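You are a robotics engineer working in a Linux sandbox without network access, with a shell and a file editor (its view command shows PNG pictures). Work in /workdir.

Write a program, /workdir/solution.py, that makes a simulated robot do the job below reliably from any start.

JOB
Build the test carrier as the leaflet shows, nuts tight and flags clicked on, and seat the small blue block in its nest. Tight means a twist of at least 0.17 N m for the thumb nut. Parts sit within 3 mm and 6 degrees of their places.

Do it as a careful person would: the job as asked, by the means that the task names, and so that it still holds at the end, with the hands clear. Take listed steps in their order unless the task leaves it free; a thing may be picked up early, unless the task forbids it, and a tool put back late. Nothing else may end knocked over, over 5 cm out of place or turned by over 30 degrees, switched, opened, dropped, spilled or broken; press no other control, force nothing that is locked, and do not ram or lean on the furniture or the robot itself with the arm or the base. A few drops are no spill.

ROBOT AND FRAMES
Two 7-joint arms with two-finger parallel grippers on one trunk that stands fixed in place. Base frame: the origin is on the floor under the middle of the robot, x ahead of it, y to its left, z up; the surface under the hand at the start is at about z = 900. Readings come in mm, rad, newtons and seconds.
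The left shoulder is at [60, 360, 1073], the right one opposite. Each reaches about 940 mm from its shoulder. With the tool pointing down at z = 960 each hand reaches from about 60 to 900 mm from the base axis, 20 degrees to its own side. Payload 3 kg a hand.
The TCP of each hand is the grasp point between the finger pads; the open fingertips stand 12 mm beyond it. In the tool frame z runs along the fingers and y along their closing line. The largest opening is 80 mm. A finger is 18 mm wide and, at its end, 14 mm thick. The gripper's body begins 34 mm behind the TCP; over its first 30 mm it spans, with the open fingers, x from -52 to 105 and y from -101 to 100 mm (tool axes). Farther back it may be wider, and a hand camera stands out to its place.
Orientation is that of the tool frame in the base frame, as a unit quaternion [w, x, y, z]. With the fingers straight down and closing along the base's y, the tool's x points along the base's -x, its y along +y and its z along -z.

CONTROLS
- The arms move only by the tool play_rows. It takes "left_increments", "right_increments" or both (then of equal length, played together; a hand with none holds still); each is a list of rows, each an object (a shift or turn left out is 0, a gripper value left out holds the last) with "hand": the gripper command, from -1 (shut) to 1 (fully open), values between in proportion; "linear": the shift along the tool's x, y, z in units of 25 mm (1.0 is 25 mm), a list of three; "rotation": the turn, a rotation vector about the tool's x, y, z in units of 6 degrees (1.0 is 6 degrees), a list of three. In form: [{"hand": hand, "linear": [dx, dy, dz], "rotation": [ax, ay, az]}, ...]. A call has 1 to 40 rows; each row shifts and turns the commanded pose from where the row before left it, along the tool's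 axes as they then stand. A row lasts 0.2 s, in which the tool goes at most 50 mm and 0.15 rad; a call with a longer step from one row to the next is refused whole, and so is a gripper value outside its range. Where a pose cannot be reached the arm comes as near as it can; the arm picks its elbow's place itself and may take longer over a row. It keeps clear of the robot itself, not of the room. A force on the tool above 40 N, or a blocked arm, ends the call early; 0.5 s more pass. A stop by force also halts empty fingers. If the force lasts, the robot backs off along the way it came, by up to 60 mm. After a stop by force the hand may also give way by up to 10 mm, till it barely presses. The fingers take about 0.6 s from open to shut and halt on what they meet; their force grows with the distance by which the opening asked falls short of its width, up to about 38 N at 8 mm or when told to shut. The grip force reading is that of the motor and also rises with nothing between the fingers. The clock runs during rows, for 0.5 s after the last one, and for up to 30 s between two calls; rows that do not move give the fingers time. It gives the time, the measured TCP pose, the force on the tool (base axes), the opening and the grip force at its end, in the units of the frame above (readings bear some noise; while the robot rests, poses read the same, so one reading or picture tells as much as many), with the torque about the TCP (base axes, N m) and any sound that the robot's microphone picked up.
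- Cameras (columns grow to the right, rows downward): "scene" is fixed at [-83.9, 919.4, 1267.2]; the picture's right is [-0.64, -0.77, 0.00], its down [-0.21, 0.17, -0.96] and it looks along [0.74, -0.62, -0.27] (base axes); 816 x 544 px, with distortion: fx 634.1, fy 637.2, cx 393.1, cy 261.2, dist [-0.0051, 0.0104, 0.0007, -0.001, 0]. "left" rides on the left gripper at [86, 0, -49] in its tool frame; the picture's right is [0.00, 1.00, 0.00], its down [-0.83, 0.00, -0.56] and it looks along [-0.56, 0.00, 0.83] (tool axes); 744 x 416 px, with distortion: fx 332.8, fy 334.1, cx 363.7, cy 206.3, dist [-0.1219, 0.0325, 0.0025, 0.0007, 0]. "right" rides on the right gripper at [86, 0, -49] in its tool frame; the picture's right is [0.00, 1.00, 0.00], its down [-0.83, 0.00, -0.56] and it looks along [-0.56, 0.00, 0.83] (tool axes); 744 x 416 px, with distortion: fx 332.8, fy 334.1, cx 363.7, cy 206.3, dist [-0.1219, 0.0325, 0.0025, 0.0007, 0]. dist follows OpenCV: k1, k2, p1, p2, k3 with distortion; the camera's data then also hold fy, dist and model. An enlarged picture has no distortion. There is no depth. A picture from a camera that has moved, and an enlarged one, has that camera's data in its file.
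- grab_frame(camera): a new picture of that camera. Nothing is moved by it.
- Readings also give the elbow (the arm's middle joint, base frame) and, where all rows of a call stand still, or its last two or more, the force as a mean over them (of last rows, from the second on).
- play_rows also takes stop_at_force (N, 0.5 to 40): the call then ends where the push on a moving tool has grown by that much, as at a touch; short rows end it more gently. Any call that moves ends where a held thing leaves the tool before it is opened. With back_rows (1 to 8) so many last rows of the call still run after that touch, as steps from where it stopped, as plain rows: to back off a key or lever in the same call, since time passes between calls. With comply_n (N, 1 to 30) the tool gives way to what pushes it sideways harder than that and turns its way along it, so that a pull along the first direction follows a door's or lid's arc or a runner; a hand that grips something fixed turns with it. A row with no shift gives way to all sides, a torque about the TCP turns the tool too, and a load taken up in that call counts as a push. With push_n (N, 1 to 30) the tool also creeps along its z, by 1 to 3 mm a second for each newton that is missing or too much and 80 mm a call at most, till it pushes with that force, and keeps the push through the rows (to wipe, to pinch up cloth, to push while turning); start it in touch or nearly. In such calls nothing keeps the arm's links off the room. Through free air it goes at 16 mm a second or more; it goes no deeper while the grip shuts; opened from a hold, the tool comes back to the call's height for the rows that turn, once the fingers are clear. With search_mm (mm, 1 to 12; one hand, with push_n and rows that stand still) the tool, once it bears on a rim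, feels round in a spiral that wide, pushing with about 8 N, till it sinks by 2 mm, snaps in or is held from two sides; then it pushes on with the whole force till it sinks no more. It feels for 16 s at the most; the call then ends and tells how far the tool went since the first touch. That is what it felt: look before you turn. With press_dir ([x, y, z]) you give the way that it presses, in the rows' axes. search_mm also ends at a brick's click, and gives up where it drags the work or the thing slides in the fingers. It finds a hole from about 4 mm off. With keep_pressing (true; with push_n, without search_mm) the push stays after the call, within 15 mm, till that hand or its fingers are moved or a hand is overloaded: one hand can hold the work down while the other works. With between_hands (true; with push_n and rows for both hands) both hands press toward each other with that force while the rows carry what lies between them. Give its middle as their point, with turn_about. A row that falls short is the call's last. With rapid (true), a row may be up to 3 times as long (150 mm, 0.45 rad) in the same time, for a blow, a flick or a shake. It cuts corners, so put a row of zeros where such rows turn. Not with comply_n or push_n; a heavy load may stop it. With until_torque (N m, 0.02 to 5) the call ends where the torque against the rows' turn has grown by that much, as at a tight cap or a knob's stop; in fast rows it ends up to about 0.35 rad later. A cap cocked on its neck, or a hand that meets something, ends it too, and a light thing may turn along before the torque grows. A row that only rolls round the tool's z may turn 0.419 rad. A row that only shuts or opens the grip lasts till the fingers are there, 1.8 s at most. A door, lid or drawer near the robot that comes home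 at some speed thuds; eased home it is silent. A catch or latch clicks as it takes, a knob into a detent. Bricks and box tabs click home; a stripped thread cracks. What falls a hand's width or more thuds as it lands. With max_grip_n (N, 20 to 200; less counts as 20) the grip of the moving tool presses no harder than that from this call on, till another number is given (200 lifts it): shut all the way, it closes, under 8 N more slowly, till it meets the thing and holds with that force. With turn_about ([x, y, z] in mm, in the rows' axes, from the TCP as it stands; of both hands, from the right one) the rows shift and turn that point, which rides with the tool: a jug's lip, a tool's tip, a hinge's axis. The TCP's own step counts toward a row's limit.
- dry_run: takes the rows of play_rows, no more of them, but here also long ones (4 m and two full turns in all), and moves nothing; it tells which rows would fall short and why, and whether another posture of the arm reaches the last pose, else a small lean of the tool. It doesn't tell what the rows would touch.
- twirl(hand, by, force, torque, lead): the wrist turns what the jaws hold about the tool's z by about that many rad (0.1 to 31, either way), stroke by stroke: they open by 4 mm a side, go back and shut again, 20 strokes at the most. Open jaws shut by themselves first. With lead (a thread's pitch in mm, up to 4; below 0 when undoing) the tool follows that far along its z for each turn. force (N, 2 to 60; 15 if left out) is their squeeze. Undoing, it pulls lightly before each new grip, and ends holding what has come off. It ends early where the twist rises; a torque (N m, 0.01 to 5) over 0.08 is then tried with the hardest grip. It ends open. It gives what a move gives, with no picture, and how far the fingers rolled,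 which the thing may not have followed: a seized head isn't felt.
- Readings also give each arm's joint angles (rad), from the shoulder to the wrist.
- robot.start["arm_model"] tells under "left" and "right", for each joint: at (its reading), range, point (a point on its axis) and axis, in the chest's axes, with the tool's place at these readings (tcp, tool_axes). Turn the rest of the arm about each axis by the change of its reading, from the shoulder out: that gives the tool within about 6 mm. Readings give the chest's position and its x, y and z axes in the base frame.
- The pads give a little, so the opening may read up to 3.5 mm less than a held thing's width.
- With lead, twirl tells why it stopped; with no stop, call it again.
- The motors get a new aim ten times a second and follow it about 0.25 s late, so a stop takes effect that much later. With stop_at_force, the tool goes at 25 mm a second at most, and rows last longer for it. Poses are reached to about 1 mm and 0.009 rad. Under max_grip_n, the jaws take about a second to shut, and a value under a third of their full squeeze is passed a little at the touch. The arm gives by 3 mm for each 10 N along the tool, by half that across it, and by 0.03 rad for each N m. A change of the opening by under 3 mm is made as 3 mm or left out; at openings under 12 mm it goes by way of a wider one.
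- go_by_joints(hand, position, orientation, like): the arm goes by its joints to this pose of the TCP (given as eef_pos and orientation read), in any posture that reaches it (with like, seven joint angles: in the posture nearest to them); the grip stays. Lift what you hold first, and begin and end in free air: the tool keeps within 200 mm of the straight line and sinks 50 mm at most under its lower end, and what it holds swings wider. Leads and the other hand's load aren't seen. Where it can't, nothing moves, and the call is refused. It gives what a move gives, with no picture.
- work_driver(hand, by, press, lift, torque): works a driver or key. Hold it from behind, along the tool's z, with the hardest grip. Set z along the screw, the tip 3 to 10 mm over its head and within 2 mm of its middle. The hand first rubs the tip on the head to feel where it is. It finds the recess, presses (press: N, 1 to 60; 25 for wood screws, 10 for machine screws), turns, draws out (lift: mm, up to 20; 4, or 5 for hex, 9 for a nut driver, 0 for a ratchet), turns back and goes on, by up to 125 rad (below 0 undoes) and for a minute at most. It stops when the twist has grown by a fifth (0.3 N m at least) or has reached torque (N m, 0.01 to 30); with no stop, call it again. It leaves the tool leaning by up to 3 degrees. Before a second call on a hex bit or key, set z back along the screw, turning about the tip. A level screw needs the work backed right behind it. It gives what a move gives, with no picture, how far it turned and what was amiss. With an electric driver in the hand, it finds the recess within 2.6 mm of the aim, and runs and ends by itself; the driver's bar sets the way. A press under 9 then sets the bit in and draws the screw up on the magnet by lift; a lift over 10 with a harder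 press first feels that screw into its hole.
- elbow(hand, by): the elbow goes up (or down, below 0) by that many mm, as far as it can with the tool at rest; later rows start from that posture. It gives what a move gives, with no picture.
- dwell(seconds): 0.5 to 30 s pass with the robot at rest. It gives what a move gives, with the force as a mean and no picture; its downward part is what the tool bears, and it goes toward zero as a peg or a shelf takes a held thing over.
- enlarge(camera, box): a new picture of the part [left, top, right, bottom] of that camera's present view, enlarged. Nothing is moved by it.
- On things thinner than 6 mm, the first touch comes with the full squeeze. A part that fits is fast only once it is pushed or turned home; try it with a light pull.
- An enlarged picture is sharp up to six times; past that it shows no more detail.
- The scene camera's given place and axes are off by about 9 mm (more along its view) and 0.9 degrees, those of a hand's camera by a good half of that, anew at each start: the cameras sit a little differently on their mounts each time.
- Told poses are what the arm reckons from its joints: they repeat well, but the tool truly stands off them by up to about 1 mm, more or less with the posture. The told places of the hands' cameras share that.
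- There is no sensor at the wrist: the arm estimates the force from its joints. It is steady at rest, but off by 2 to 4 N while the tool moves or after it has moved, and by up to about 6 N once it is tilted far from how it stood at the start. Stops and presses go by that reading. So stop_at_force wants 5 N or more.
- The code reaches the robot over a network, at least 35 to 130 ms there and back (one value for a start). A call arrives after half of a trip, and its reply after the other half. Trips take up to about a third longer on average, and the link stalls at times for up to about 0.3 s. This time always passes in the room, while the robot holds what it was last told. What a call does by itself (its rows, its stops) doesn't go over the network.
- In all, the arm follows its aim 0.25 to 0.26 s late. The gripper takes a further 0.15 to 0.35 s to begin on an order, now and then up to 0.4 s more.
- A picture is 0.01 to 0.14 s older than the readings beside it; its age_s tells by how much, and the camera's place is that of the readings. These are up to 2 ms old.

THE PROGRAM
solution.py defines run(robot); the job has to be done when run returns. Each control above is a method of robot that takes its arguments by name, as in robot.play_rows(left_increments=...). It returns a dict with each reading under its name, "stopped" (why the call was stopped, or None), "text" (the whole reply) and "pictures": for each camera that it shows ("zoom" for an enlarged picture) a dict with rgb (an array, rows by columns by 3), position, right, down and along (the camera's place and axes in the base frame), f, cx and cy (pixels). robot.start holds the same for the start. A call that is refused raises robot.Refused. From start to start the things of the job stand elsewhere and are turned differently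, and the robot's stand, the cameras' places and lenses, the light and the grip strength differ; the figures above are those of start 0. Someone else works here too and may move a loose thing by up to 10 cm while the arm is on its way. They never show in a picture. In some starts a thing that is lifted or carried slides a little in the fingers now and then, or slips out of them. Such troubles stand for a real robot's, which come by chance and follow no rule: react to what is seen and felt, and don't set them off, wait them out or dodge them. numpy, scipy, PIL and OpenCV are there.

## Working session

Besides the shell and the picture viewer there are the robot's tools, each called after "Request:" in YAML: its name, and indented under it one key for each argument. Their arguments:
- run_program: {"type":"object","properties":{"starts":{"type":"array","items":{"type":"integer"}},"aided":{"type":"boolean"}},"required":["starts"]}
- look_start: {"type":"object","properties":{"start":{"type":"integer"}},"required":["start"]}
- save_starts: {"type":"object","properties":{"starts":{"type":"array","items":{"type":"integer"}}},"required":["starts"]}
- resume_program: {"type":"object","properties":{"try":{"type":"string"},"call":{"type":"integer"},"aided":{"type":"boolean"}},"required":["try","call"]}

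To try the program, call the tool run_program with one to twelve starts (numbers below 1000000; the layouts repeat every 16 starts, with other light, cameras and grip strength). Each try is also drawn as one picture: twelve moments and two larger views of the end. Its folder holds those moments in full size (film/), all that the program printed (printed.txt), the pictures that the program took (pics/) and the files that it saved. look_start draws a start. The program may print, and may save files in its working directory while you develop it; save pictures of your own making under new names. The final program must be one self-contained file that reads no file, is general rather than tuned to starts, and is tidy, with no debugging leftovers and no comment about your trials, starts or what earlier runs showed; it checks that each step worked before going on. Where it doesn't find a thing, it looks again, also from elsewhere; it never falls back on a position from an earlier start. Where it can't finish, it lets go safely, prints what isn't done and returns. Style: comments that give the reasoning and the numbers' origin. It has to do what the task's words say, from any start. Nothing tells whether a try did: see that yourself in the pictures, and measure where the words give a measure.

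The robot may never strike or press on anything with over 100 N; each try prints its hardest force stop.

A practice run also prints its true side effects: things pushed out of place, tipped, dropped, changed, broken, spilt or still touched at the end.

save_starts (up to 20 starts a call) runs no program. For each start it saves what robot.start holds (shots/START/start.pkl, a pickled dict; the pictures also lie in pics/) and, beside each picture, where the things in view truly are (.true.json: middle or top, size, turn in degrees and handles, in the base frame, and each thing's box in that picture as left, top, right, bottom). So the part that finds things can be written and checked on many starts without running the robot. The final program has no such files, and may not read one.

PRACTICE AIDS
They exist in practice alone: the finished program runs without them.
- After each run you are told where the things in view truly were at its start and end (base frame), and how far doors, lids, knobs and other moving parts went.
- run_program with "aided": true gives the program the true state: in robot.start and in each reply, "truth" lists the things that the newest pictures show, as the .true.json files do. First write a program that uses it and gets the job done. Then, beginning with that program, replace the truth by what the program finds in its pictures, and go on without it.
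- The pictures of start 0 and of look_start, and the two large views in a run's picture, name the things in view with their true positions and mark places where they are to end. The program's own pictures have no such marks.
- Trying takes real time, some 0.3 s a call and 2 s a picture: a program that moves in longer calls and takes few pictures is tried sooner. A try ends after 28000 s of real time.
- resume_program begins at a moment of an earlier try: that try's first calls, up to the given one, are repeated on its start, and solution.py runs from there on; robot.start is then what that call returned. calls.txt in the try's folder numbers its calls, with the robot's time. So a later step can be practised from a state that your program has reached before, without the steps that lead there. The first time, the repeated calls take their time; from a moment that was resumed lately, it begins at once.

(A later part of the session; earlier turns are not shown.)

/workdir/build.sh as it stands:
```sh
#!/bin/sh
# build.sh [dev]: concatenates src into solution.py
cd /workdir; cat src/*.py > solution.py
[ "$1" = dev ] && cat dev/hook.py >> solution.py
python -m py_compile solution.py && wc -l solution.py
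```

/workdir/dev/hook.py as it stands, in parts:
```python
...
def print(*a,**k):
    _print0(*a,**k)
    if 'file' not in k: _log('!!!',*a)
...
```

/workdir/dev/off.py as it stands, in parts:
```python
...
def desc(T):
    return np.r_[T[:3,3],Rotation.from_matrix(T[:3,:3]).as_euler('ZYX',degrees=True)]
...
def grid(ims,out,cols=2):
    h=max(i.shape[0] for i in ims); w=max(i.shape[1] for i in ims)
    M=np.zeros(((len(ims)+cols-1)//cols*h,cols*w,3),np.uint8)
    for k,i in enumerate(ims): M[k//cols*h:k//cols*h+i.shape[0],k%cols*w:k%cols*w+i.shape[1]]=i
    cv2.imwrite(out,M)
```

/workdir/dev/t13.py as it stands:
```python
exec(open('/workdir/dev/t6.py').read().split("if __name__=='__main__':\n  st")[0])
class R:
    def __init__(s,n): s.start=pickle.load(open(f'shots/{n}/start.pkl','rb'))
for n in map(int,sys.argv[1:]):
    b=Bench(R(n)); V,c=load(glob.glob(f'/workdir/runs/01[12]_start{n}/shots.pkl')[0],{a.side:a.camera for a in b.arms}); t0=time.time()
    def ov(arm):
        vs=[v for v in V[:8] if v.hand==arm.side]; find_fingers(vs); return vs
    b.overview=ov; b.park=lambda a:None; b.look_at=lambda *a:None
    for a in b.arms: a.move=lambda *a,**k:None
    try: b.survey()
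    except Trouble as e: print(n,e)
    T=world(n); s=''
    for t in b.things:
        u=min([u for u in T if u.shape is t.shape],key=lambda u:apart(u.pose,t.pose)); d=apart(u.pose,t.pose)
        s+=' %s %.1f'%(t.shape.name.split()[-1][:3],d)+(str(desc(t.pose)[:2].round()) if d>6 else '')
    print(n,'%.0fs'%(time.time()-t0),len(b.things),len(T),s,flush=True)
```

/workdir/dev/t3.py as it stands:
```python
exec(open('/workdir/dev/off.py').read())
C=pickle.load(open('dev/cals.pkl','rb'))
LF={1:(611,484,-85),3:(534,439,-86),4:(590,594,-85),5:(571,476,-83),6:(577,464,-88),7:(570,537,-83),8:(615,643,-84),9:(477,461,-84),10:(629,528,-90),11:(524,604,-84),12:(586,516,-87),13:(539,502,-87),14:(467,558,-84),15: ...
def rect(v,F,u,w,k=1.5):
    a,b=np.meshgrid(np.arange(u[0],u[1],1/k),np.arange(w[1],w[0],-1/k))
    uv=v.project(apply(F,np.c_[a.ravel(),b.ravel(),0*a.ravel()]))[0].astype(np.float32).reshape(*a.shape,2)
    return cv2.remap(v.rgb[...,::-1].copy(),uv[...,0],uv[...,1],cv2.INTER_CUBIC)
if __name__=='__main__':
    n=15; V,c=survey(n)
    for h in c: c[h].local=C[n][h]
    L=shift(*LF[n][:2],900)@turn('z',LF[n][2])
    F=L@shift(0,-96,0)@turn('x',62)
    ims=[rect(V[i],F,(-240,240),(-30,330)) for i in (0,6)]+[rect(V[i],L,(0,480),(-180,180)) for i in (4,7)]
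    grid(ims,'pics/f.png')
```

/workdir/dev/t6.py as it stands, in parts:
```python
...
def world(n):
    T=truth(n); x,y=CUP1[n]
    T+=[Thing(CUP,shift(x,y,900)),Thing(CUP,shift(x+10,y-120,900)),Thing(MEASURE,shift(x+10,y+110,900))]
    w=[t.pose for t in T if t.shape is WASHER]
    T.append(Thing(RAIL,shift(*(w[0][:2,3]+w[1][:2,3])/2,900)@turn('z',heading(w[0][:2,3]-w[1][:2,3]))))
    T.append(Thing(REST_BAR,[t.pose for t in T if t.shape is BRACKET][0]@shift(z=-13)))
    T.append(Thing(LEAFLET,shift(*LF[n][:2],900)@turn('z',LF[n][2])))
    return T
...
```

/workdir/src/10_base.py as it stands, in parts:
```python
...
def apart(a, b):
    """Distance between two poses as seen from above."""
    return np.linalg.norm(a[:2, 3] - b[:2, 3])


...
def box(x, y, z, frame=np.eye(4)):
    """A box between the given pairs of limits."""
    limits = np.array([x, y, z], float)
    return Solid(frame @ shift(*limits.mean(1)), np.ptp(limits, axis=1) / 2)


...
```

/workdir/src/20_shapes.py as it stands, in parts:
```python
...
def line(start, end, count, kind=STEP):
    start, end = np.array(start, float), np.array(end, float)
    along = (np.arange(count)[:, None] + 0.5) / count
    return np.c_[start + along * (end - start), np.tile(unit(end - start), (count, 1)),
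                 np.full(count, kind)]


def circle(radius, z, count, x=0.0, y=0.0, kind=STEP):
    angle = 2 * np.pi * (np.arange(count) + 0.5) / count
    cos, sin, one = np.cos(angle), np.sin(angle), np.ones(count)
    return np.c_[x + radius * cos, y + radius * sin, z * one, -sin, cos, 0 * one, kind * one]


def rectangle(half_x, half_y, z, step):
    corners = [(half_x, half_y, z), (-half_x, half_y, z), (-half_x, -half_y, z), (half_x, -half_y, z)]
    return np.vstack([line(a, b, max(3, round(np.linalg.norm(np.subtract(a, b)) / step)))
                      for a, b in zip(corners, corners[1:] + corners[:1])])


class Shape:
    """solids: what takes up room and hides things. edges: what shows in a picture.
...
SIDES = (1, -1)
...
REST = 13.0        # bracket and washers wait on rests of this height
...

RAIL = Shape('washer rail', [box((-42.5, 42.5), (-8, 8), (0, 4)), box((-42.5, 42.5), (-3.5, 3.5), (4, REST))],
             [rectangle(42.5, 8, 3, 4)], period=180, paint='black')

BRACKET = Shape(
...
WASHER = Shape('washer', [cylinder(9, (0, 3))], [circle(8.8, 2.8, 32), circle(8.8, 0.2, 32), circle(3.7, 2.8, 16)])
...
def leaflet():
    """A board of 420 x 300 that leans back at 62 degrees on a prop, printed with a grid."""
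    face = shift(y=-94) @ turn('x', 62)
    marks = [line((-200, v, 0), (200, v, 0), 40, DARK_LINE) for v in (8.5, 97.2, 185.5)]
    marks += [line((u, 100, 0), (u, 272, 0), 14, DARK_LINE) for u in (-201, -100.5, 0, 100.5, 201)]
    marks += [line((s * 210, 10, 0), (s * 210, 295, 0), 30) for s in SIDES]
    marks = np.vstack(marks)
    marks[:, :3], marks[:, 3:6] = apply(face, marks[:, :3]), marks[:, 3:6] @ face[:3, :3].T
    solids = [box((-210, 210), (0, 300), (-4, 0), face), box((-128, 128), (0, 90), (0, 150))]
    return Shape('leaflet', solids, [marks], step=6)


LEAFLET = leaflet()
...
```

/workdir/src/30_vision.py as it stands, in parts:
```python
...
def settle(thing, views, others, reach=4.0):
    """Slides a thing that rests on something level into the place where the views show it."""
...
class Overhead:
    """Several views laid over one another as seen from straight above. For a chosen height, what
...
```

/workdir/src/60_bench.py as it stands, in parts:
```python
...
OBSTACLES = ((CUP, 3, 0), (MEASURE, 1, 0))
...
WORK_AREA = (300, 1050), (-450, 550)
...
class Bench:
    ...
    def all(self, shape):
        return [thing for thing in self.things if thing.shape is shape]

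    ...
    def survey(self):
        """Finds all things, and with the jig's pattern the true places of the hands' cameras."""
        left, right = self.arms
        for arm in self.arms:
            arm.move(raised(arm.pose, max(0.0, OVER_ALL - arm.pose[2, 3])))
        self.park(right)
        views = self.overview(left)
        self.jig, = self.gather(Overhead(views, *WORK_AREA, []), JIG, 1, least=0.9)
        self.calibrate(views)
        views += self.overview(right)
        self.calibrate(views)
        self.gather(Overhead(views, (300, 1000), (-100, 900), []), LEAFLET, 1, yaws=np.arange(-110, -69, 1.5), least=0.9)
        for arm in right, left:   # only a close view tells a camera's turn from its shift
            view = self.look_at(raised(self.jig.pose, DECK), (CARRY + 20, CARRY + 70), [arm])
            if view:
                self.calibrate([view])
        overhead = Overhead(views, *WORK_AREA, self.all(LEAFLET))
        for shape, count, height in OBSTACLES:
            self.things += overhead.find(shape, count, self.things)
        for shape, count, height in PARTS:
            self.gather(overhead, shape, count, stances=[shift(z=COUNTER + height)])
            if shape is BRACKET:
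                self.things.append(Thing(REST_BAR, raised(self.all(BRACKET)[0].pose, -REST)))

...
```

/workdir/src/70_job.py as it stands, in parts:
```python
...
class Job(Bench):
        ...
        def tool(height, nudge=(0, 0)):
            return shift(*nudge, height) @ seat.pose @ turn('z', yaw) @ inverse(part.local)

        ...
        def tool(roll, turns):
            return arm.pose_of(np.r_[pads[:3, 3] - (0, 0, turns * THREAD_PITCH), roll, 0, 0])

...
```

View /workdir/pics/lf.png

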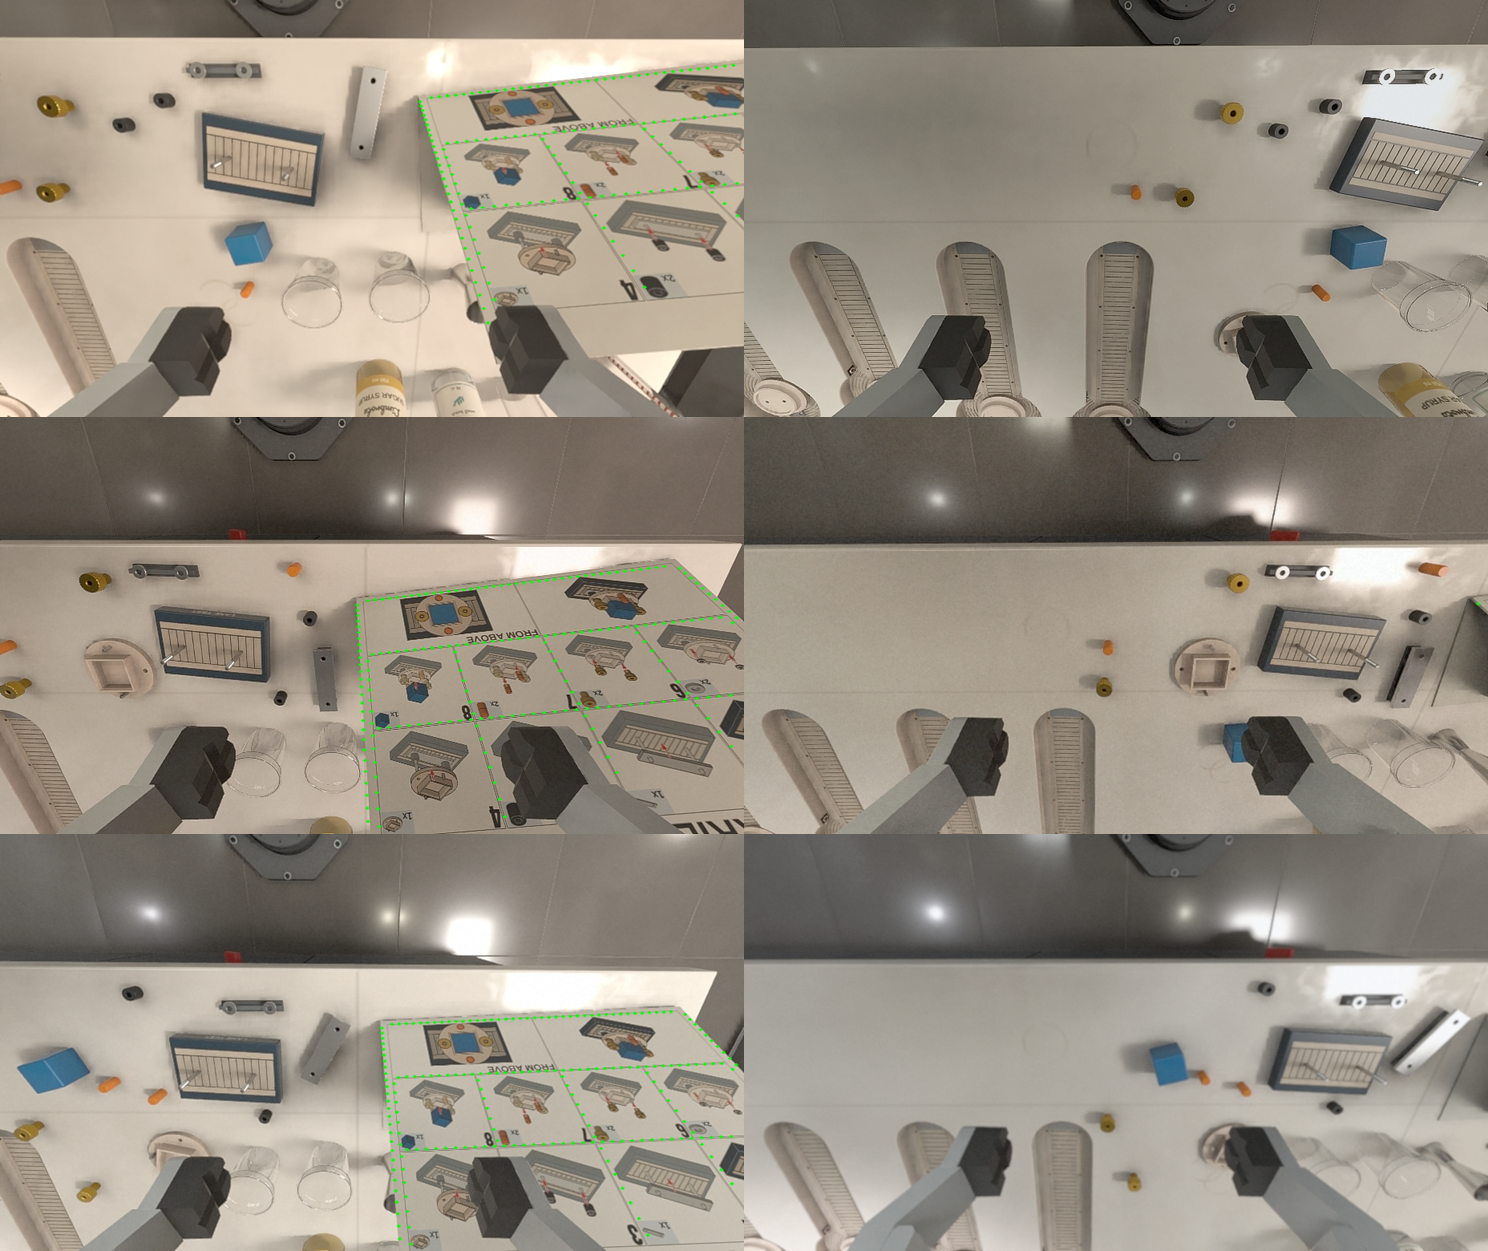

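```bash
cd /workdir; cat > dev/t14.py <<'EOF'
exec(open('/workdir/dev/t6.py').read().split("if __name__=='__main__':\n  st")[0])
ims=[]
for n in map(int,sys.argv[1:]):
    V,c=survey(n); V=V[:8]
    for h in c: c[h].local=C[n][h]
    L=world(n)[-1]; settle(L,V,[],4)
    print(n,desc(L.pose)[:4],[v.hand for v in V],[v.tool[:2,3].round() for v in V])
    for k in (1,2,3,5):
        im=rect(V[k],L.pose,(120,300),(-130,130),2)
        for u in (200,210,220): cv2.line(im,((u-120)*2,0),((u-120)*2,15),(0,255,0))
        for w in (-100,-50,0,50,100): cv2.line(im,(345,(130-w)*2),(360,(130-w)*2),(0,255,0))
        ims.append(im)
grid(ims,'pics/lf.png',4)
EOF
python dev/t14.py 14 5
```

```text
14 [467.66 557.14 900.   -83.73] ['left', 'right', 'left', 'right', 'left', 'right', 'left', 'right'] [array([450., 270.]), array([450., -90.]), array([450., 110.]), array([ 450., -250.]), array([620., 110.]), array([ 620., -250.]), array([620., 270.]), array([620., -90.])]
5 [570.73 476.57 900.   -82.24] ['left', 'right', 'left', 'right', 'left', 'right', 'left', 'right'] [array([450., 270.]), array([450., -90.]), array([450., 110.]), array([ 450., -250.]), array([620., 111.]), array([ 620., -249.]), array([620., 271.]), array([620., -90.])]
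```

View /workdir/pics/lf.png

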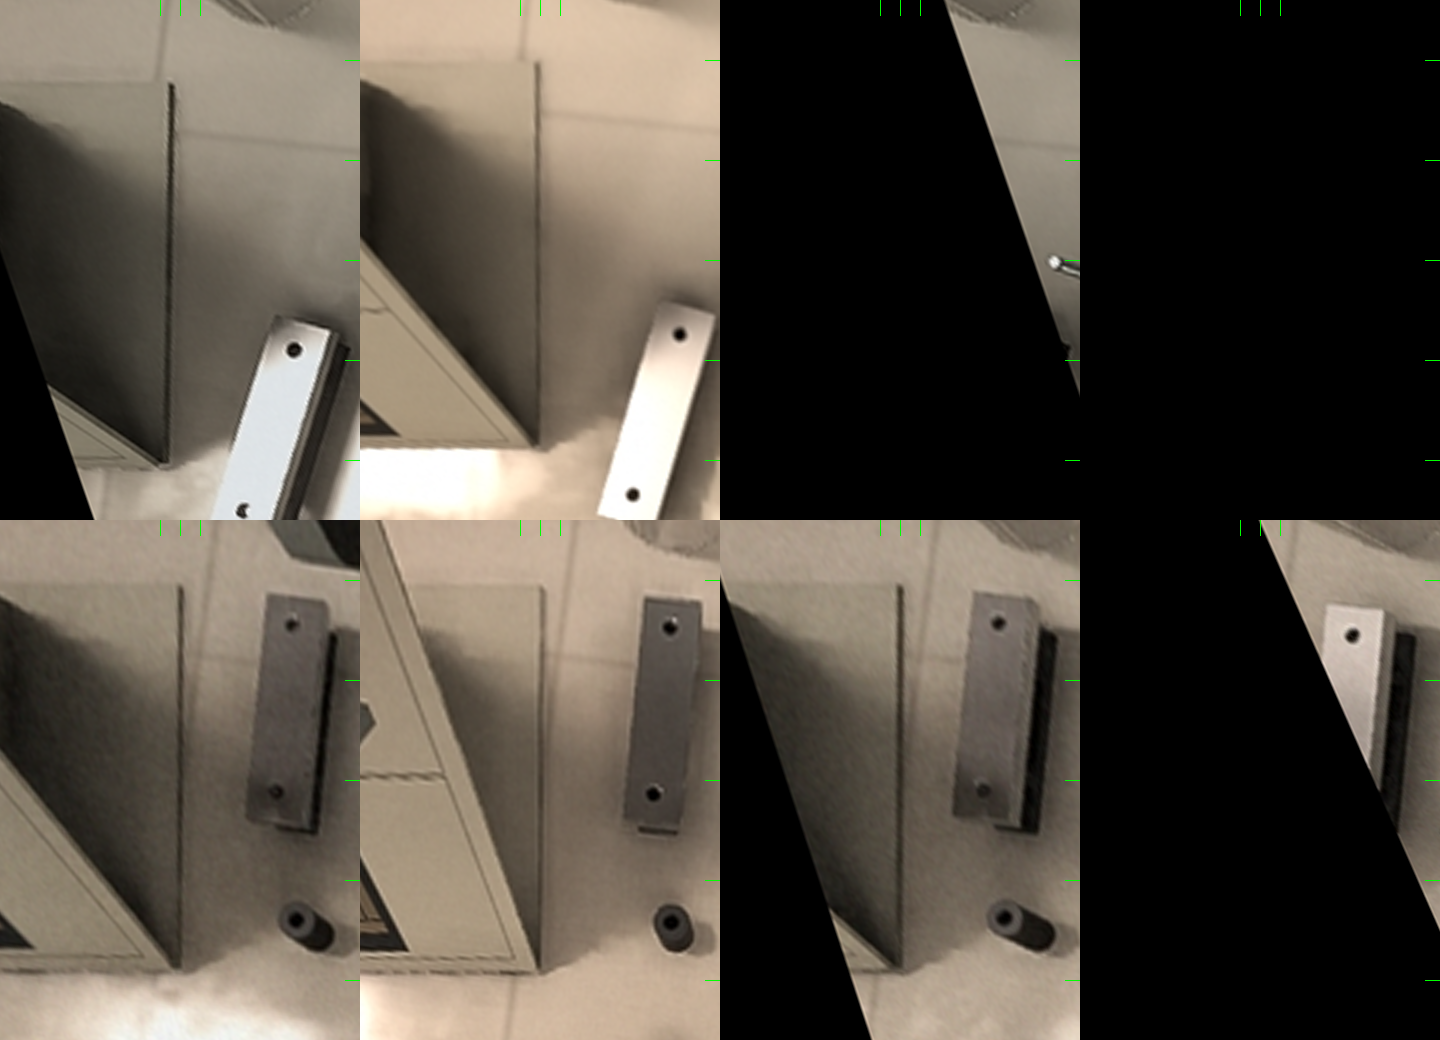

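```bash
cd /workdir; python - <<'EOF'
import re
p='src/20_shapes.py'; s=open(p).read()
s=s.replace('''RAIL = Shape('washer rail', [box((-42.5, 42.5), (-8, 8), (0, 4)), box((-42.5, 42.5), (-3.5, 3.5), (4, REST))],
             [rectangle(42.5, 8, 3, 4)], period=180, paint='black')
''','''RAIL = Shape(   # it is known by the two washers on it
    'washer rail', [box((-42.5, 42.5), (-8, 8), (0, 4)), box((-42.5, 42.5), (-3.5, 3.5), (4, REST))],
    [rectangle(42.5, 8, 3, 6)] + [circle(r, REST + 2.8, n, s * 27) for s in SIDES for r, n in ((8.8, 24), (3.7, 10))],
    period=180)
''')
s=s.replace('''    return Shape('leaflet', solids, [marks], step=6)''','''    foot = [line((s * 210, -94, 2), (s * 210, 96, 2), 40) for s in SIDES]
    return Shape('leaflet', solids, [marks] + foot, step=6)''')
s=s.replace("leans back at 62 degrees on a prop, printed with a grid.","leans back at 62 degrees on a flat foot and a prop, printed with a grid.")
open(p,'w').write(s)
p='src/60_bench.py'; s=open(p).read()
s=s.replace('''        overhead = Overhead(views, *WORK_AREA, self.all(LEAFLET))
        for shape, count, height in OBSTACLES''','''        settle(self.all(LEAFLET)[0], views, [], 8.0)
        overhead = Overhead(views, *WORK_AREA, self.all(LEAFLET))
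        for shape, count, height in OBSTACLES''')
open(p,'w').write(s)
EOF
cat > /tmp/w.py <<'EOF'
exec(open('/workdir/dev/t6.py').read().split("if __name__=='__main__':\n  st")[0])
print([round(apart(*[t.pose for t in world(n) if t.shape is WASHER]),1) for n in range(16)])
EOF
python /tmp/w.py
export OMP_NUM_THREADS=1 OPENBLAS_NUM_THREADS=1; python dev/t13.py 0 1 2 3 4 5 6 7 > /tmp/a.txt 2>&1 & python dev/t13.py 8 9 10 11 12 13 14 15 > /tmp/b.txt 2>&1; wait; cat /tmp/a.txt /tmp/b.txt
```

```text
[np.float64(54.0), np.float64(53.2), np.float64(54.0), np.float64(54.1), np.float64(54.1), np.float64(54.0), np.float64(53.9), np.float64(53.4), np.float64(53.9), np.float64(53.2), np.float64(54.1), np.float64(54.0), np.float64(54.0), np.float64(54.1), np.float64(54.0), np.float64(53.9)]
0 14s 18 18  jig 1.3 lea 1.1 cup 3.5 cup 3.7 mea 1.3 bra 1.8 res 1.8 puc 1.8 blo 3.4 nut 1.8 nut 0.8 fla 1.5 fla 1.5 rai 0.9 spa 1.5 spa 0.9 was 0.7 was 1.3
1 14s 18 18  jig 0.7 lea 0.8 cup 3.2 cup 3.0 mea 1.5 bra 0.8 res 0.8 puc 0.5 blo 0.9 nut 0.5 nut 0.4 fla 1.0 fla 1.2 rai 0.9 spa 0.8 spa 0.8 was 0.6 was 1.1
2 13s 18 18  jig 1.9 lea 1.0 cup 3.3 cup 3.1 mea 2.1 bra 1.8 res 1.8 puc 1.7 blo 1.5 nut 1.7 nut 1.4 fla 1.7 fla 1.9 rai 1.9 spa 2.0 spa 2.0 was 1.5 was 1.8
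3 13s 18 18  jig 2.0 lea 1.2 cup 3.8 cup 3.7 mea 1.9 bra 2.1 res 2.1 puc 2.0 blo 1.6 nut 1.5 nut 1.7 fla 2.5 fla 2.1 rai 1.7 spa 2.5 spa 2.5 was 1.8 was 1.1
4 13s 18 18  jig 2.1 lea 2.2 cup 4.1 cup 3.7 mea 2.4 bra 1.6 res 1.6 puc 2.0 blo 1.8 nut 1.0 nut 1.8 fla 1.8 fla 1.2 rai 1.5 spa 2.0 spa 1.4 was 0.9 was 1.8
5 13s 18 18  jig 1.3 lea 0.7 cup 2.4 cup 2.2 mea 0.9 bra 0.8 res 0.8 puc 1.0 blo 0.2 nut 0.9 nut 1.6 fla 0.8 fla 1.5 rai 0.4 spa 0.9 spa 1.3 was 0.5 was 0.9
6 13s 18 18  jig 1.7 lea 1.0 cup 1.3 cup 1.3 mea 3.5 bra 1.9 res 1.9 puc 1.6 blo 3.1 nut 1.4 nut 1.8 fla 1.5 fla 1.8 rai 1.4 spa 1.6 spa 2.4 was 1.1 was 1.3
7 13s 18 18  jig 0.8 lea 1.4 cup 1.2 cup 0.9 mea 2.0 bra 1.6 res 1.6 puc 0.4 blo 0.3 nut 0.4 nut 0.8 fla 0.9 fla 0.5 rai 0.9 spa 0.6 spa 0.5 was 0.6 was 0.9
8 14s 18 18  jig 0.5 lea 1.5 cup 3.0 cup 3.0 mea 1.0 bra 0.3 res 0.3 puc 0.3 blo 1.0 nut 0.3 nut 0.8 fla 0.0 fla 1.5 rai 0.2 spa 1.0 spa 0.3 was 0.4 was 0.2
9 14s 19 18  jig 1.4 lea 1.0 cup 2.0 cup 2.2 cup 588.3[1040. -399.] mea 1.3 bra 0.5 res 0.5 puc 1.1 blo 1.1 nut 0.9 nut 0.9 fla 1.4 fla 0.9 rai 0.8 spa 0.1 spa 0.8 was 0.7 was 0.7
10 14s 18 18  jig 0.7 lea 2.0 cup 2.1 cup 2.1 mea 0.7 bra 0.3 res 0.3 puc 0.3 blo 1.6 nut 0.5 nut 0.1 fla 0.5 fla 0.3 rai 0.4 spa 0.3 spa 0.2 was 0.7 was 0.6
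11 13s 18 18  jig 0.6 lea 2.7 cup 1.0 cup 0.6 mea 0.9 bra 0.6 res 0.6 puc 0.4 blo 0.6 nut 0.4 nut 0.6 fla 1.1 fla 0.6 rai 0.6 spa 0.3 spa 0.7 was 0.5 was 0.8
12 13s 18 18  jig 1.5 lea 1.4 cup 2.6 cup 2.9 mea 1.6 bra 2.0 res 2.0 puc 2.2 blo 0.2 nut 1.7 nut 1.5 fla 1.1 fla 1.2 rai 1.2 spa 0.4 spa 1.5 was 0.9 was 1.1
13 13s 18 18  jig 0.9 lea 0.9 cup 1.8 cup 1.6 mea 2.2 bra 1.1 res 1.1 puc 0.6 blo 2.8 nut 1.5 nut 0.8 fla 0.8 fla 1.3 rai 1.3 spa 1.6 spa 0.5 was 1.0 was 1.7
14 13s 18 18  jig 1.1 lea 0.7 cup 1.3 cup 1.3 mea 2.0 bra 2.3 res 2.3 puc 2.0 blo 1.5 nut 1.3 nut 1.2 fla 1.4 fla 1.2 rai 1.3 spa 1.5 spa 1.0 was 1.6 was 1.1
15 13s 18 18  jig 1.4 lea 1.5 cup 3.8 cup 4.0 mea 1.7 bra 1.9 res 1.9 puc 1.5 blo 0.2 nut 0.9 nut 1.2 fla 1.2 fla 1.6 rai 1.4 spa 1.1 spa 2.2 was 1.1 was 1.7
```

```bash
cd /workdir; ./build.sh dev; git init -q 2>/dev/null; printf 'runs\nshots\npics\nstart0\n__pycache__\n' > .gitignore; git add -A >/dev/null 2>&1; git -c user.name=x -c user.email=x@x commit -qm draft
```

```text
1472 solution.py
bash: git: command not found
```

Request:
run_program:
  starts: [2,9,11,13]
  aided: true

```text
start 2: the program ran to its end; ended at 179 s after 109 calls; force stops 0; side effects: tc spacer0 is still touched; picture: runs/013_start2/film.png
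truly, at the start (base frame, mm): belt jig middle [534.0, 51.0, 935.0], turned -101.0 degrees; belt bracket middle [519.0, 207.0, 915.0], turned -5.0 degrees; carrier puck middle [538.0, -134.0, 912.0], turned -106.0 degrees; spacer middle [692.0, -91.0, 908.0], turned -170.0 degrees; washer middle [413.0, 127.0, 914.0], turned -91.0 degrees; spacer middle [644.0, 109.0, 908.0], turned 165.0 degrees; washer middle [412.0, 73.0, 914.0], turned -91.0 degrees; small block middle [757.0, -160.0, 922.0], turned -89.0 degrees; thumb nut middle [660.0, -198.0, 913.0], turned -75.0 degrees; sensor flag middle [445.0, -56.0, 913.0], turned -154.0 degrees; thumb nut middle [470.0, -241.0, 913.0], turned 55.0 degrees; sensor flag middle [528.0, -257.0, 913.0], turned 106.0 degrees; parts rest middle [519.0, 207.0, 906.0], turned -5.0 degrees; parts rest middle [412.0, 100.0, 906.0], turned -1.0 degrees; plastic cup middle [700.0, 220.0, 938.0], turned -90.0 degrees; plastic cup middle [710.0, 100.0, 938.0], turned -90.0 degrees
truly, at the end (base frame, mm): belt jig middle [534.0, 51.0, 935.0], turned -101.0 degrees; belt bracket middle [537.0, 52.0, 963.0], turned -97.0 degrees; carrier puck middle [538.0, -134.0, 912.0], turned -106.0 degrees; spacer middle [526.0, 9.0, 1015.0], turned -146.0 degrees; washer middle [413.0, 127.0, 914.0], turned -91.0 degrees; spacer middle [542.0, 90.0, 965.0], turned 171.0 degrees; washer middle [412.0, 73.0, 914.0], turned -91.0 degrees; small block middle [757.0, -160.0, 922.0], turned -89.0 degrees; thumb nut middle [660.0, -198.0, 913.0], turned -75.0 degrees; sensor flag middle [445.0, -56.0, 913.0], turned -154.0 degrees; thumb nut middle [470.0, -241.0, 913.0], turned 55.0 degrees; sensor flag middle [528.0, -257.0, 913.0], turned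 106.0 degrees; parts rest middle [412.0, 100.0, 906.0], turned -1.0 degrees; plastic cup middle [710.0, 100.0, 938.0], turned -90.0 degrees; parts rest middle [519.0, 207.0, 906.0], turned -5.0 degrees; plastic cup middle [700.0, 220.0, 938.0], turned -90.0 degrees
truly, parts that move: sugar syrup pump slides from 0 (shut) to 13 (open) mm: -0 at the start, -0 to -0 on the way, -0 at the end; main switch turns from 0 (shut) to 90 (open) degrees: 0 at the start, 0 to 0 on the way, 0 at the end
the bracket is not seen in its place
the spacer is not seen in its place
the spacer does not go in: trying again
Not done: the spacer does not go in

start 9: the program ran to its end; ended at 110 s after 53 calls; force stops 0; side effects: tc spacer1 is still touched; picture: runs/013_start9/film.png
truly, at the start (base frame, mm): belt jig middle [475.0, 48.0, 935.0], turned 87.0 degrees; belt bracket middle [526.0, 176.0, 915.0], turned -9.0 degrees; carrier puck middle [450.0, -112.0, 912.0], turned 1.0 degrees; spacer middle [618.0, -235.0, 908.0], turned -54.0 degrees; washer middle [368.0, 125.0, 914.0], turned -84.0 degrees; spacer middle [529.0, -222.0, 908.0], turned 70.0 degrees; washer middle [373.0, 72.0, 914.0], turned -84.0 degrees; small block middle [744.0, -105.0, 922.0], turned -88.0 degrees; thumb nut middle [526.0, -307.0, 913.0], turned -75.0 degrees; sensor flag middle [595.0, -28.0, 913.0], turned 24.0 degrees; thumb nut middle [394.0, -193.0, 913.0], turned -99.0 degrees; sensor flag middle [581.0, -178.0, 913.0], turned 133.0 degrees; spirit measure middle [660.0, 280.0, 944.0], turned -90.0 degrees; plastic cup middle [650.0, 170.0, 938.0], turned -90.0 degrees; parts rest middle [526.0, 176.0, 906.0], turned -9.0 degrees; carrier leaflet middle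 [477.0, 461.0, 1033.0], turned -84.0 degrees
truly, at the end (base frame, mm): belt jig middle [475.0, 48.0, 935.0], turned 87.0 degrees; belt bracket middle [475.0, 49.0, 956.0], turned 87.0 degrees; carrier puck middle [450.0, -112.0, 912.0], turned 1.0 degrees; spacer middle [618.0, -235.0, 908.0], turned -54.0 degrees; washer middle [368.0, 125.0, 914.0], turned -84.0 degrees; spacer middle [479.0, 89.0, 1009.0], turned 96.0 degrees; washer middle [373.0, 72.0, 914.0], turned -84.0 degrees; small block middle [744.0, -105.0, 922.0], turned -88.0 degrees; thumb nut middle [526.0, -307.0, 913.0], turned -75.0 degrees; sensor flag middle [595.0, -28.0, 913.0], turned 24.0 degrees; thumb nut middle [394.0, -193.0, 913.0], turned -99.0 degrees; sensor flag middle [581.0, -178.0, 913.0], turned 133.0 degrees; parts rest middle [526.0, 176.0, 906.0], turned -9.0 degrees; parts rest middle [370.0, 98.0, 906.0], turned 6.0 degrees; plastic cup middle [660.0, 50.0, 938.0], turned -90.0 degrees; plastic cup middle [650.0, 170.0, 938.0], turned -90.0 degrees
truly, parts that move: sugar syrup pump slides from 0 (shut) to 13 (open) mm: -0 at the start, -0 to -0 on the way, -0 at the end; first lane key slides from 0 (shut) to 5 (open) mm: -0 at the start, -0 to -0 on the way, -0 at the end; main switch turns from 0 (shut) to 90 (open) degrees: 0 at the start, 0 to 0 on the way, 0 at the end
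the bracket is not seen in its place
the jig is not where it was: trying again
Not done: the jig is not where it was

start 11: the program ran to its end; ended at 163 s after 98 calls; force stops 0; side effects: tc spacer0 is still touched; picture: runs/013_start11/film.png
truly, at the start (base frame, mm): belt jig middle [531.0, 176.0, 935.0], turned -91.0 degrees; belt bracket middle [579.0, 306.0, 915.0], turned -30.0 degrees; carrier puck middle [705.0, 51.0, 912.0], turned -64.0 degrees; spacer middle [425.0, 27.0, 908.0], turned 140.0 degrees; washer middle [433.0, 142.0, 914.0], turned -88.0 degrees; spacer middle [569.0, 3.0, 908.0], turned 10.0 degrees; washer middle [435.0, 88.0, 914.0], turned -88.0 degrees; small block middle [485.0, 4.0, 922.0], turned -96.0 degrees; thumb nut middle [702.0, -143.0, 913.0], turned -99.0 degrees; sensor flag middle [621.0, 146.0, 913.0], turned 51.0 degrees; thumb nut middle [604.0, -103.0, 913.0], turned 71.0 degrees; sensor flag middle [435.0, -113.0, 913.0], turned -54.0 degrees; carrier leaflet middle [524.0, 604.0, 1033.0], turned -84.0 degrees; parts rest middle [579.0, 306.0, 906.0], turned -30.0 degrees; parts rest middle [434.0, 115.0, 906.0], turned 2.0 degrees; plastic cup middle [700.0, 320.0, 938.0], turned -90.0 degrees
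truly, at the end (base frame, mm): belt jig middle [531.0, 176.0, 935.0], turned -91.0 degrees; belt bracket middle [530.0, 177.0, 964.0], turned -93.0 degrees; carrier puck middle [705.0, 51.0, 912.0], turned -64.0 degrees; spacer middle [531.0, 135.0, 1015.0], turned 159.0 degrees; washer middle [433.0, 142.0, 914.0], turned -88.0 degrees; spacer middle [532.0, 216.0, 966.0], turned 24.0 degrees; washer middle [435.0, 88.0, 914.0], turned -88.0 degrees; small block middle [485.0, 4.0, 922.0], turned -96.0 degrees; thumb nut middle [702.0, -143.0, 913.0], turned -99.0 degrees; sensor flag middle [621.0, 146.0, 913.0], turned 51.0 degrees; thumb nut middle [604.0, -103.0, 913.0], turned 71.0 degrees; sensor flag middle [435.0, -113.0, 913.0], turned -54.0 degrees; parts rest middle [434.0, 115.0, 906.0], turned 2.0 degrees; plastic cup middle [710.0, 200.0, 938.0], turned -90.0 degrees; parts rest middle [579.0, 306.0, 906.0], turned -30.0 degrees; plastic cup middle [700.0, 320.0, 938.0], turned -90.0 degrees
truly, parts that move: sugar syrup pump slides from 0 (shut) to 13 (open) mm: -0 at the start, -0 to -0 on the way, -0 at the end; main switch turns from 0 (shut) to 90 (open) degrees: 0 at the start, 0 to 0 on the way, 0 at the end
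the bracket is not seen in its place
the spacer is not seen in its place
the spacer does not go in: trying again
Not done: the spacer does not go in

start 13: the program ran to its end; ended at 217 s after 131 calls; force stops 0; side effects: tc puck is still touched; picture: runs/013_start13/film.png
truly, at the start (base frame, mm): belt jig middle [551.0, 84.0, 935.0], turned 12.0 degrees; belt bracket middle [492.0, 197.0, 915.0], turned -14.0 degrees; carrier puck middle [506.0, -190.0, 912.0], turned 101.0 degrees; spacer middle [505.0, -37.0, 908.0], turned -165.0 degrees; washer middle [423.0, 76.0, 914.0], turned -103.0 degrees; spacer middle [709.0, -13.0, 908.0], turned 4.0 degrees; washer middle [412.0, 23.0, 914.0], turned -103.0 degrees; small block middle [802.0, 50.0, 922.0], turned 18.0 degrees; thumb nut middle [775.0, -248.0, 913.0], turned -105.0 degrees; sensor flag middle [763.0, -57.0, 913.0], turned -167.0 degrees; thumb nut middle [631.0, -128.0, 913.0], turned 0.0 degrees; sensor flag middle [408.0, -151.0, 913.0], turned -37.0 degrees; parts rest middle [492.0, 197.0, 906.0], turned -14.0 degrees; plastic cup middle [700.0, 220.0, 938.0], turned -90.0 degrees; plastic cup middle [710.0, 100.0, 938.0], turned -90.0 degrees; parts rest middle [418.0, 49.0, 906.0], turned -13.0 degrees
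truly, at the end (base frame, mm): belt jig middle [551.0, 84.0, 935.0], turned 12.0 degrees; belt bracket middle [551.0, 85.0, 956.0], turned 12.0 degrees; carrier puck middle [550.0, 82.0, 1016.0], turned -168.0 degrees; spacer middle [591.0, 93.0, 967.0], turned -150.0 degrees; washer middle [423.0, 76.0, 914.0], turned -103.0 degrees; spacer middle [512.0, 75.0, 967.0], turned 18.0 degrees; washer middle [412.0, 23.0, 914.0], turned -103.0 degrees; small block middle [802.0, 50.0, 922.0], turned 18.0 degrees; thumb nut middle [775.0, -248.0, 913.0], turned -105.0 degrees; sensor flag middle [763.0, -57.0, 913.0], turned -167.0 degrees; thumb nut middle [631.0, -128.0, 913.0], turned 0.0 degrees; sensor flag middle [408.0, -151.0, 913.0], turned -37.0 degrees; parts rest middle [418.0, 49.0, 906.0], turned -13.0 degrees; parts rest middle [492.0, 197.0, 906.0], turned -14.0 degrees; plastic cup middle [710.0, 100.0, 938.0], turned -90.0 degrees; plastic cup middle [700.0, 220.0, 938.0], turned -90.0 degrees
truly, parts that move: sugar syrup pump slides from 0 (shut) to 13 (open) mm: -0 at the start, -0 to -0 on the way, -0 at the end; main switch turns from 0 (shut) to 90 (open) degrees: 0 at the start, 0 to 0 on the way, 0 at the end
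the bracket is not seen in its place
the fingers closed to 0.0 mm on the spacer: trying again
the spacer is not seen in its place
the spacer is not seen in its place
the puck does not go in: trying again
Not done: the puck does not go in
```

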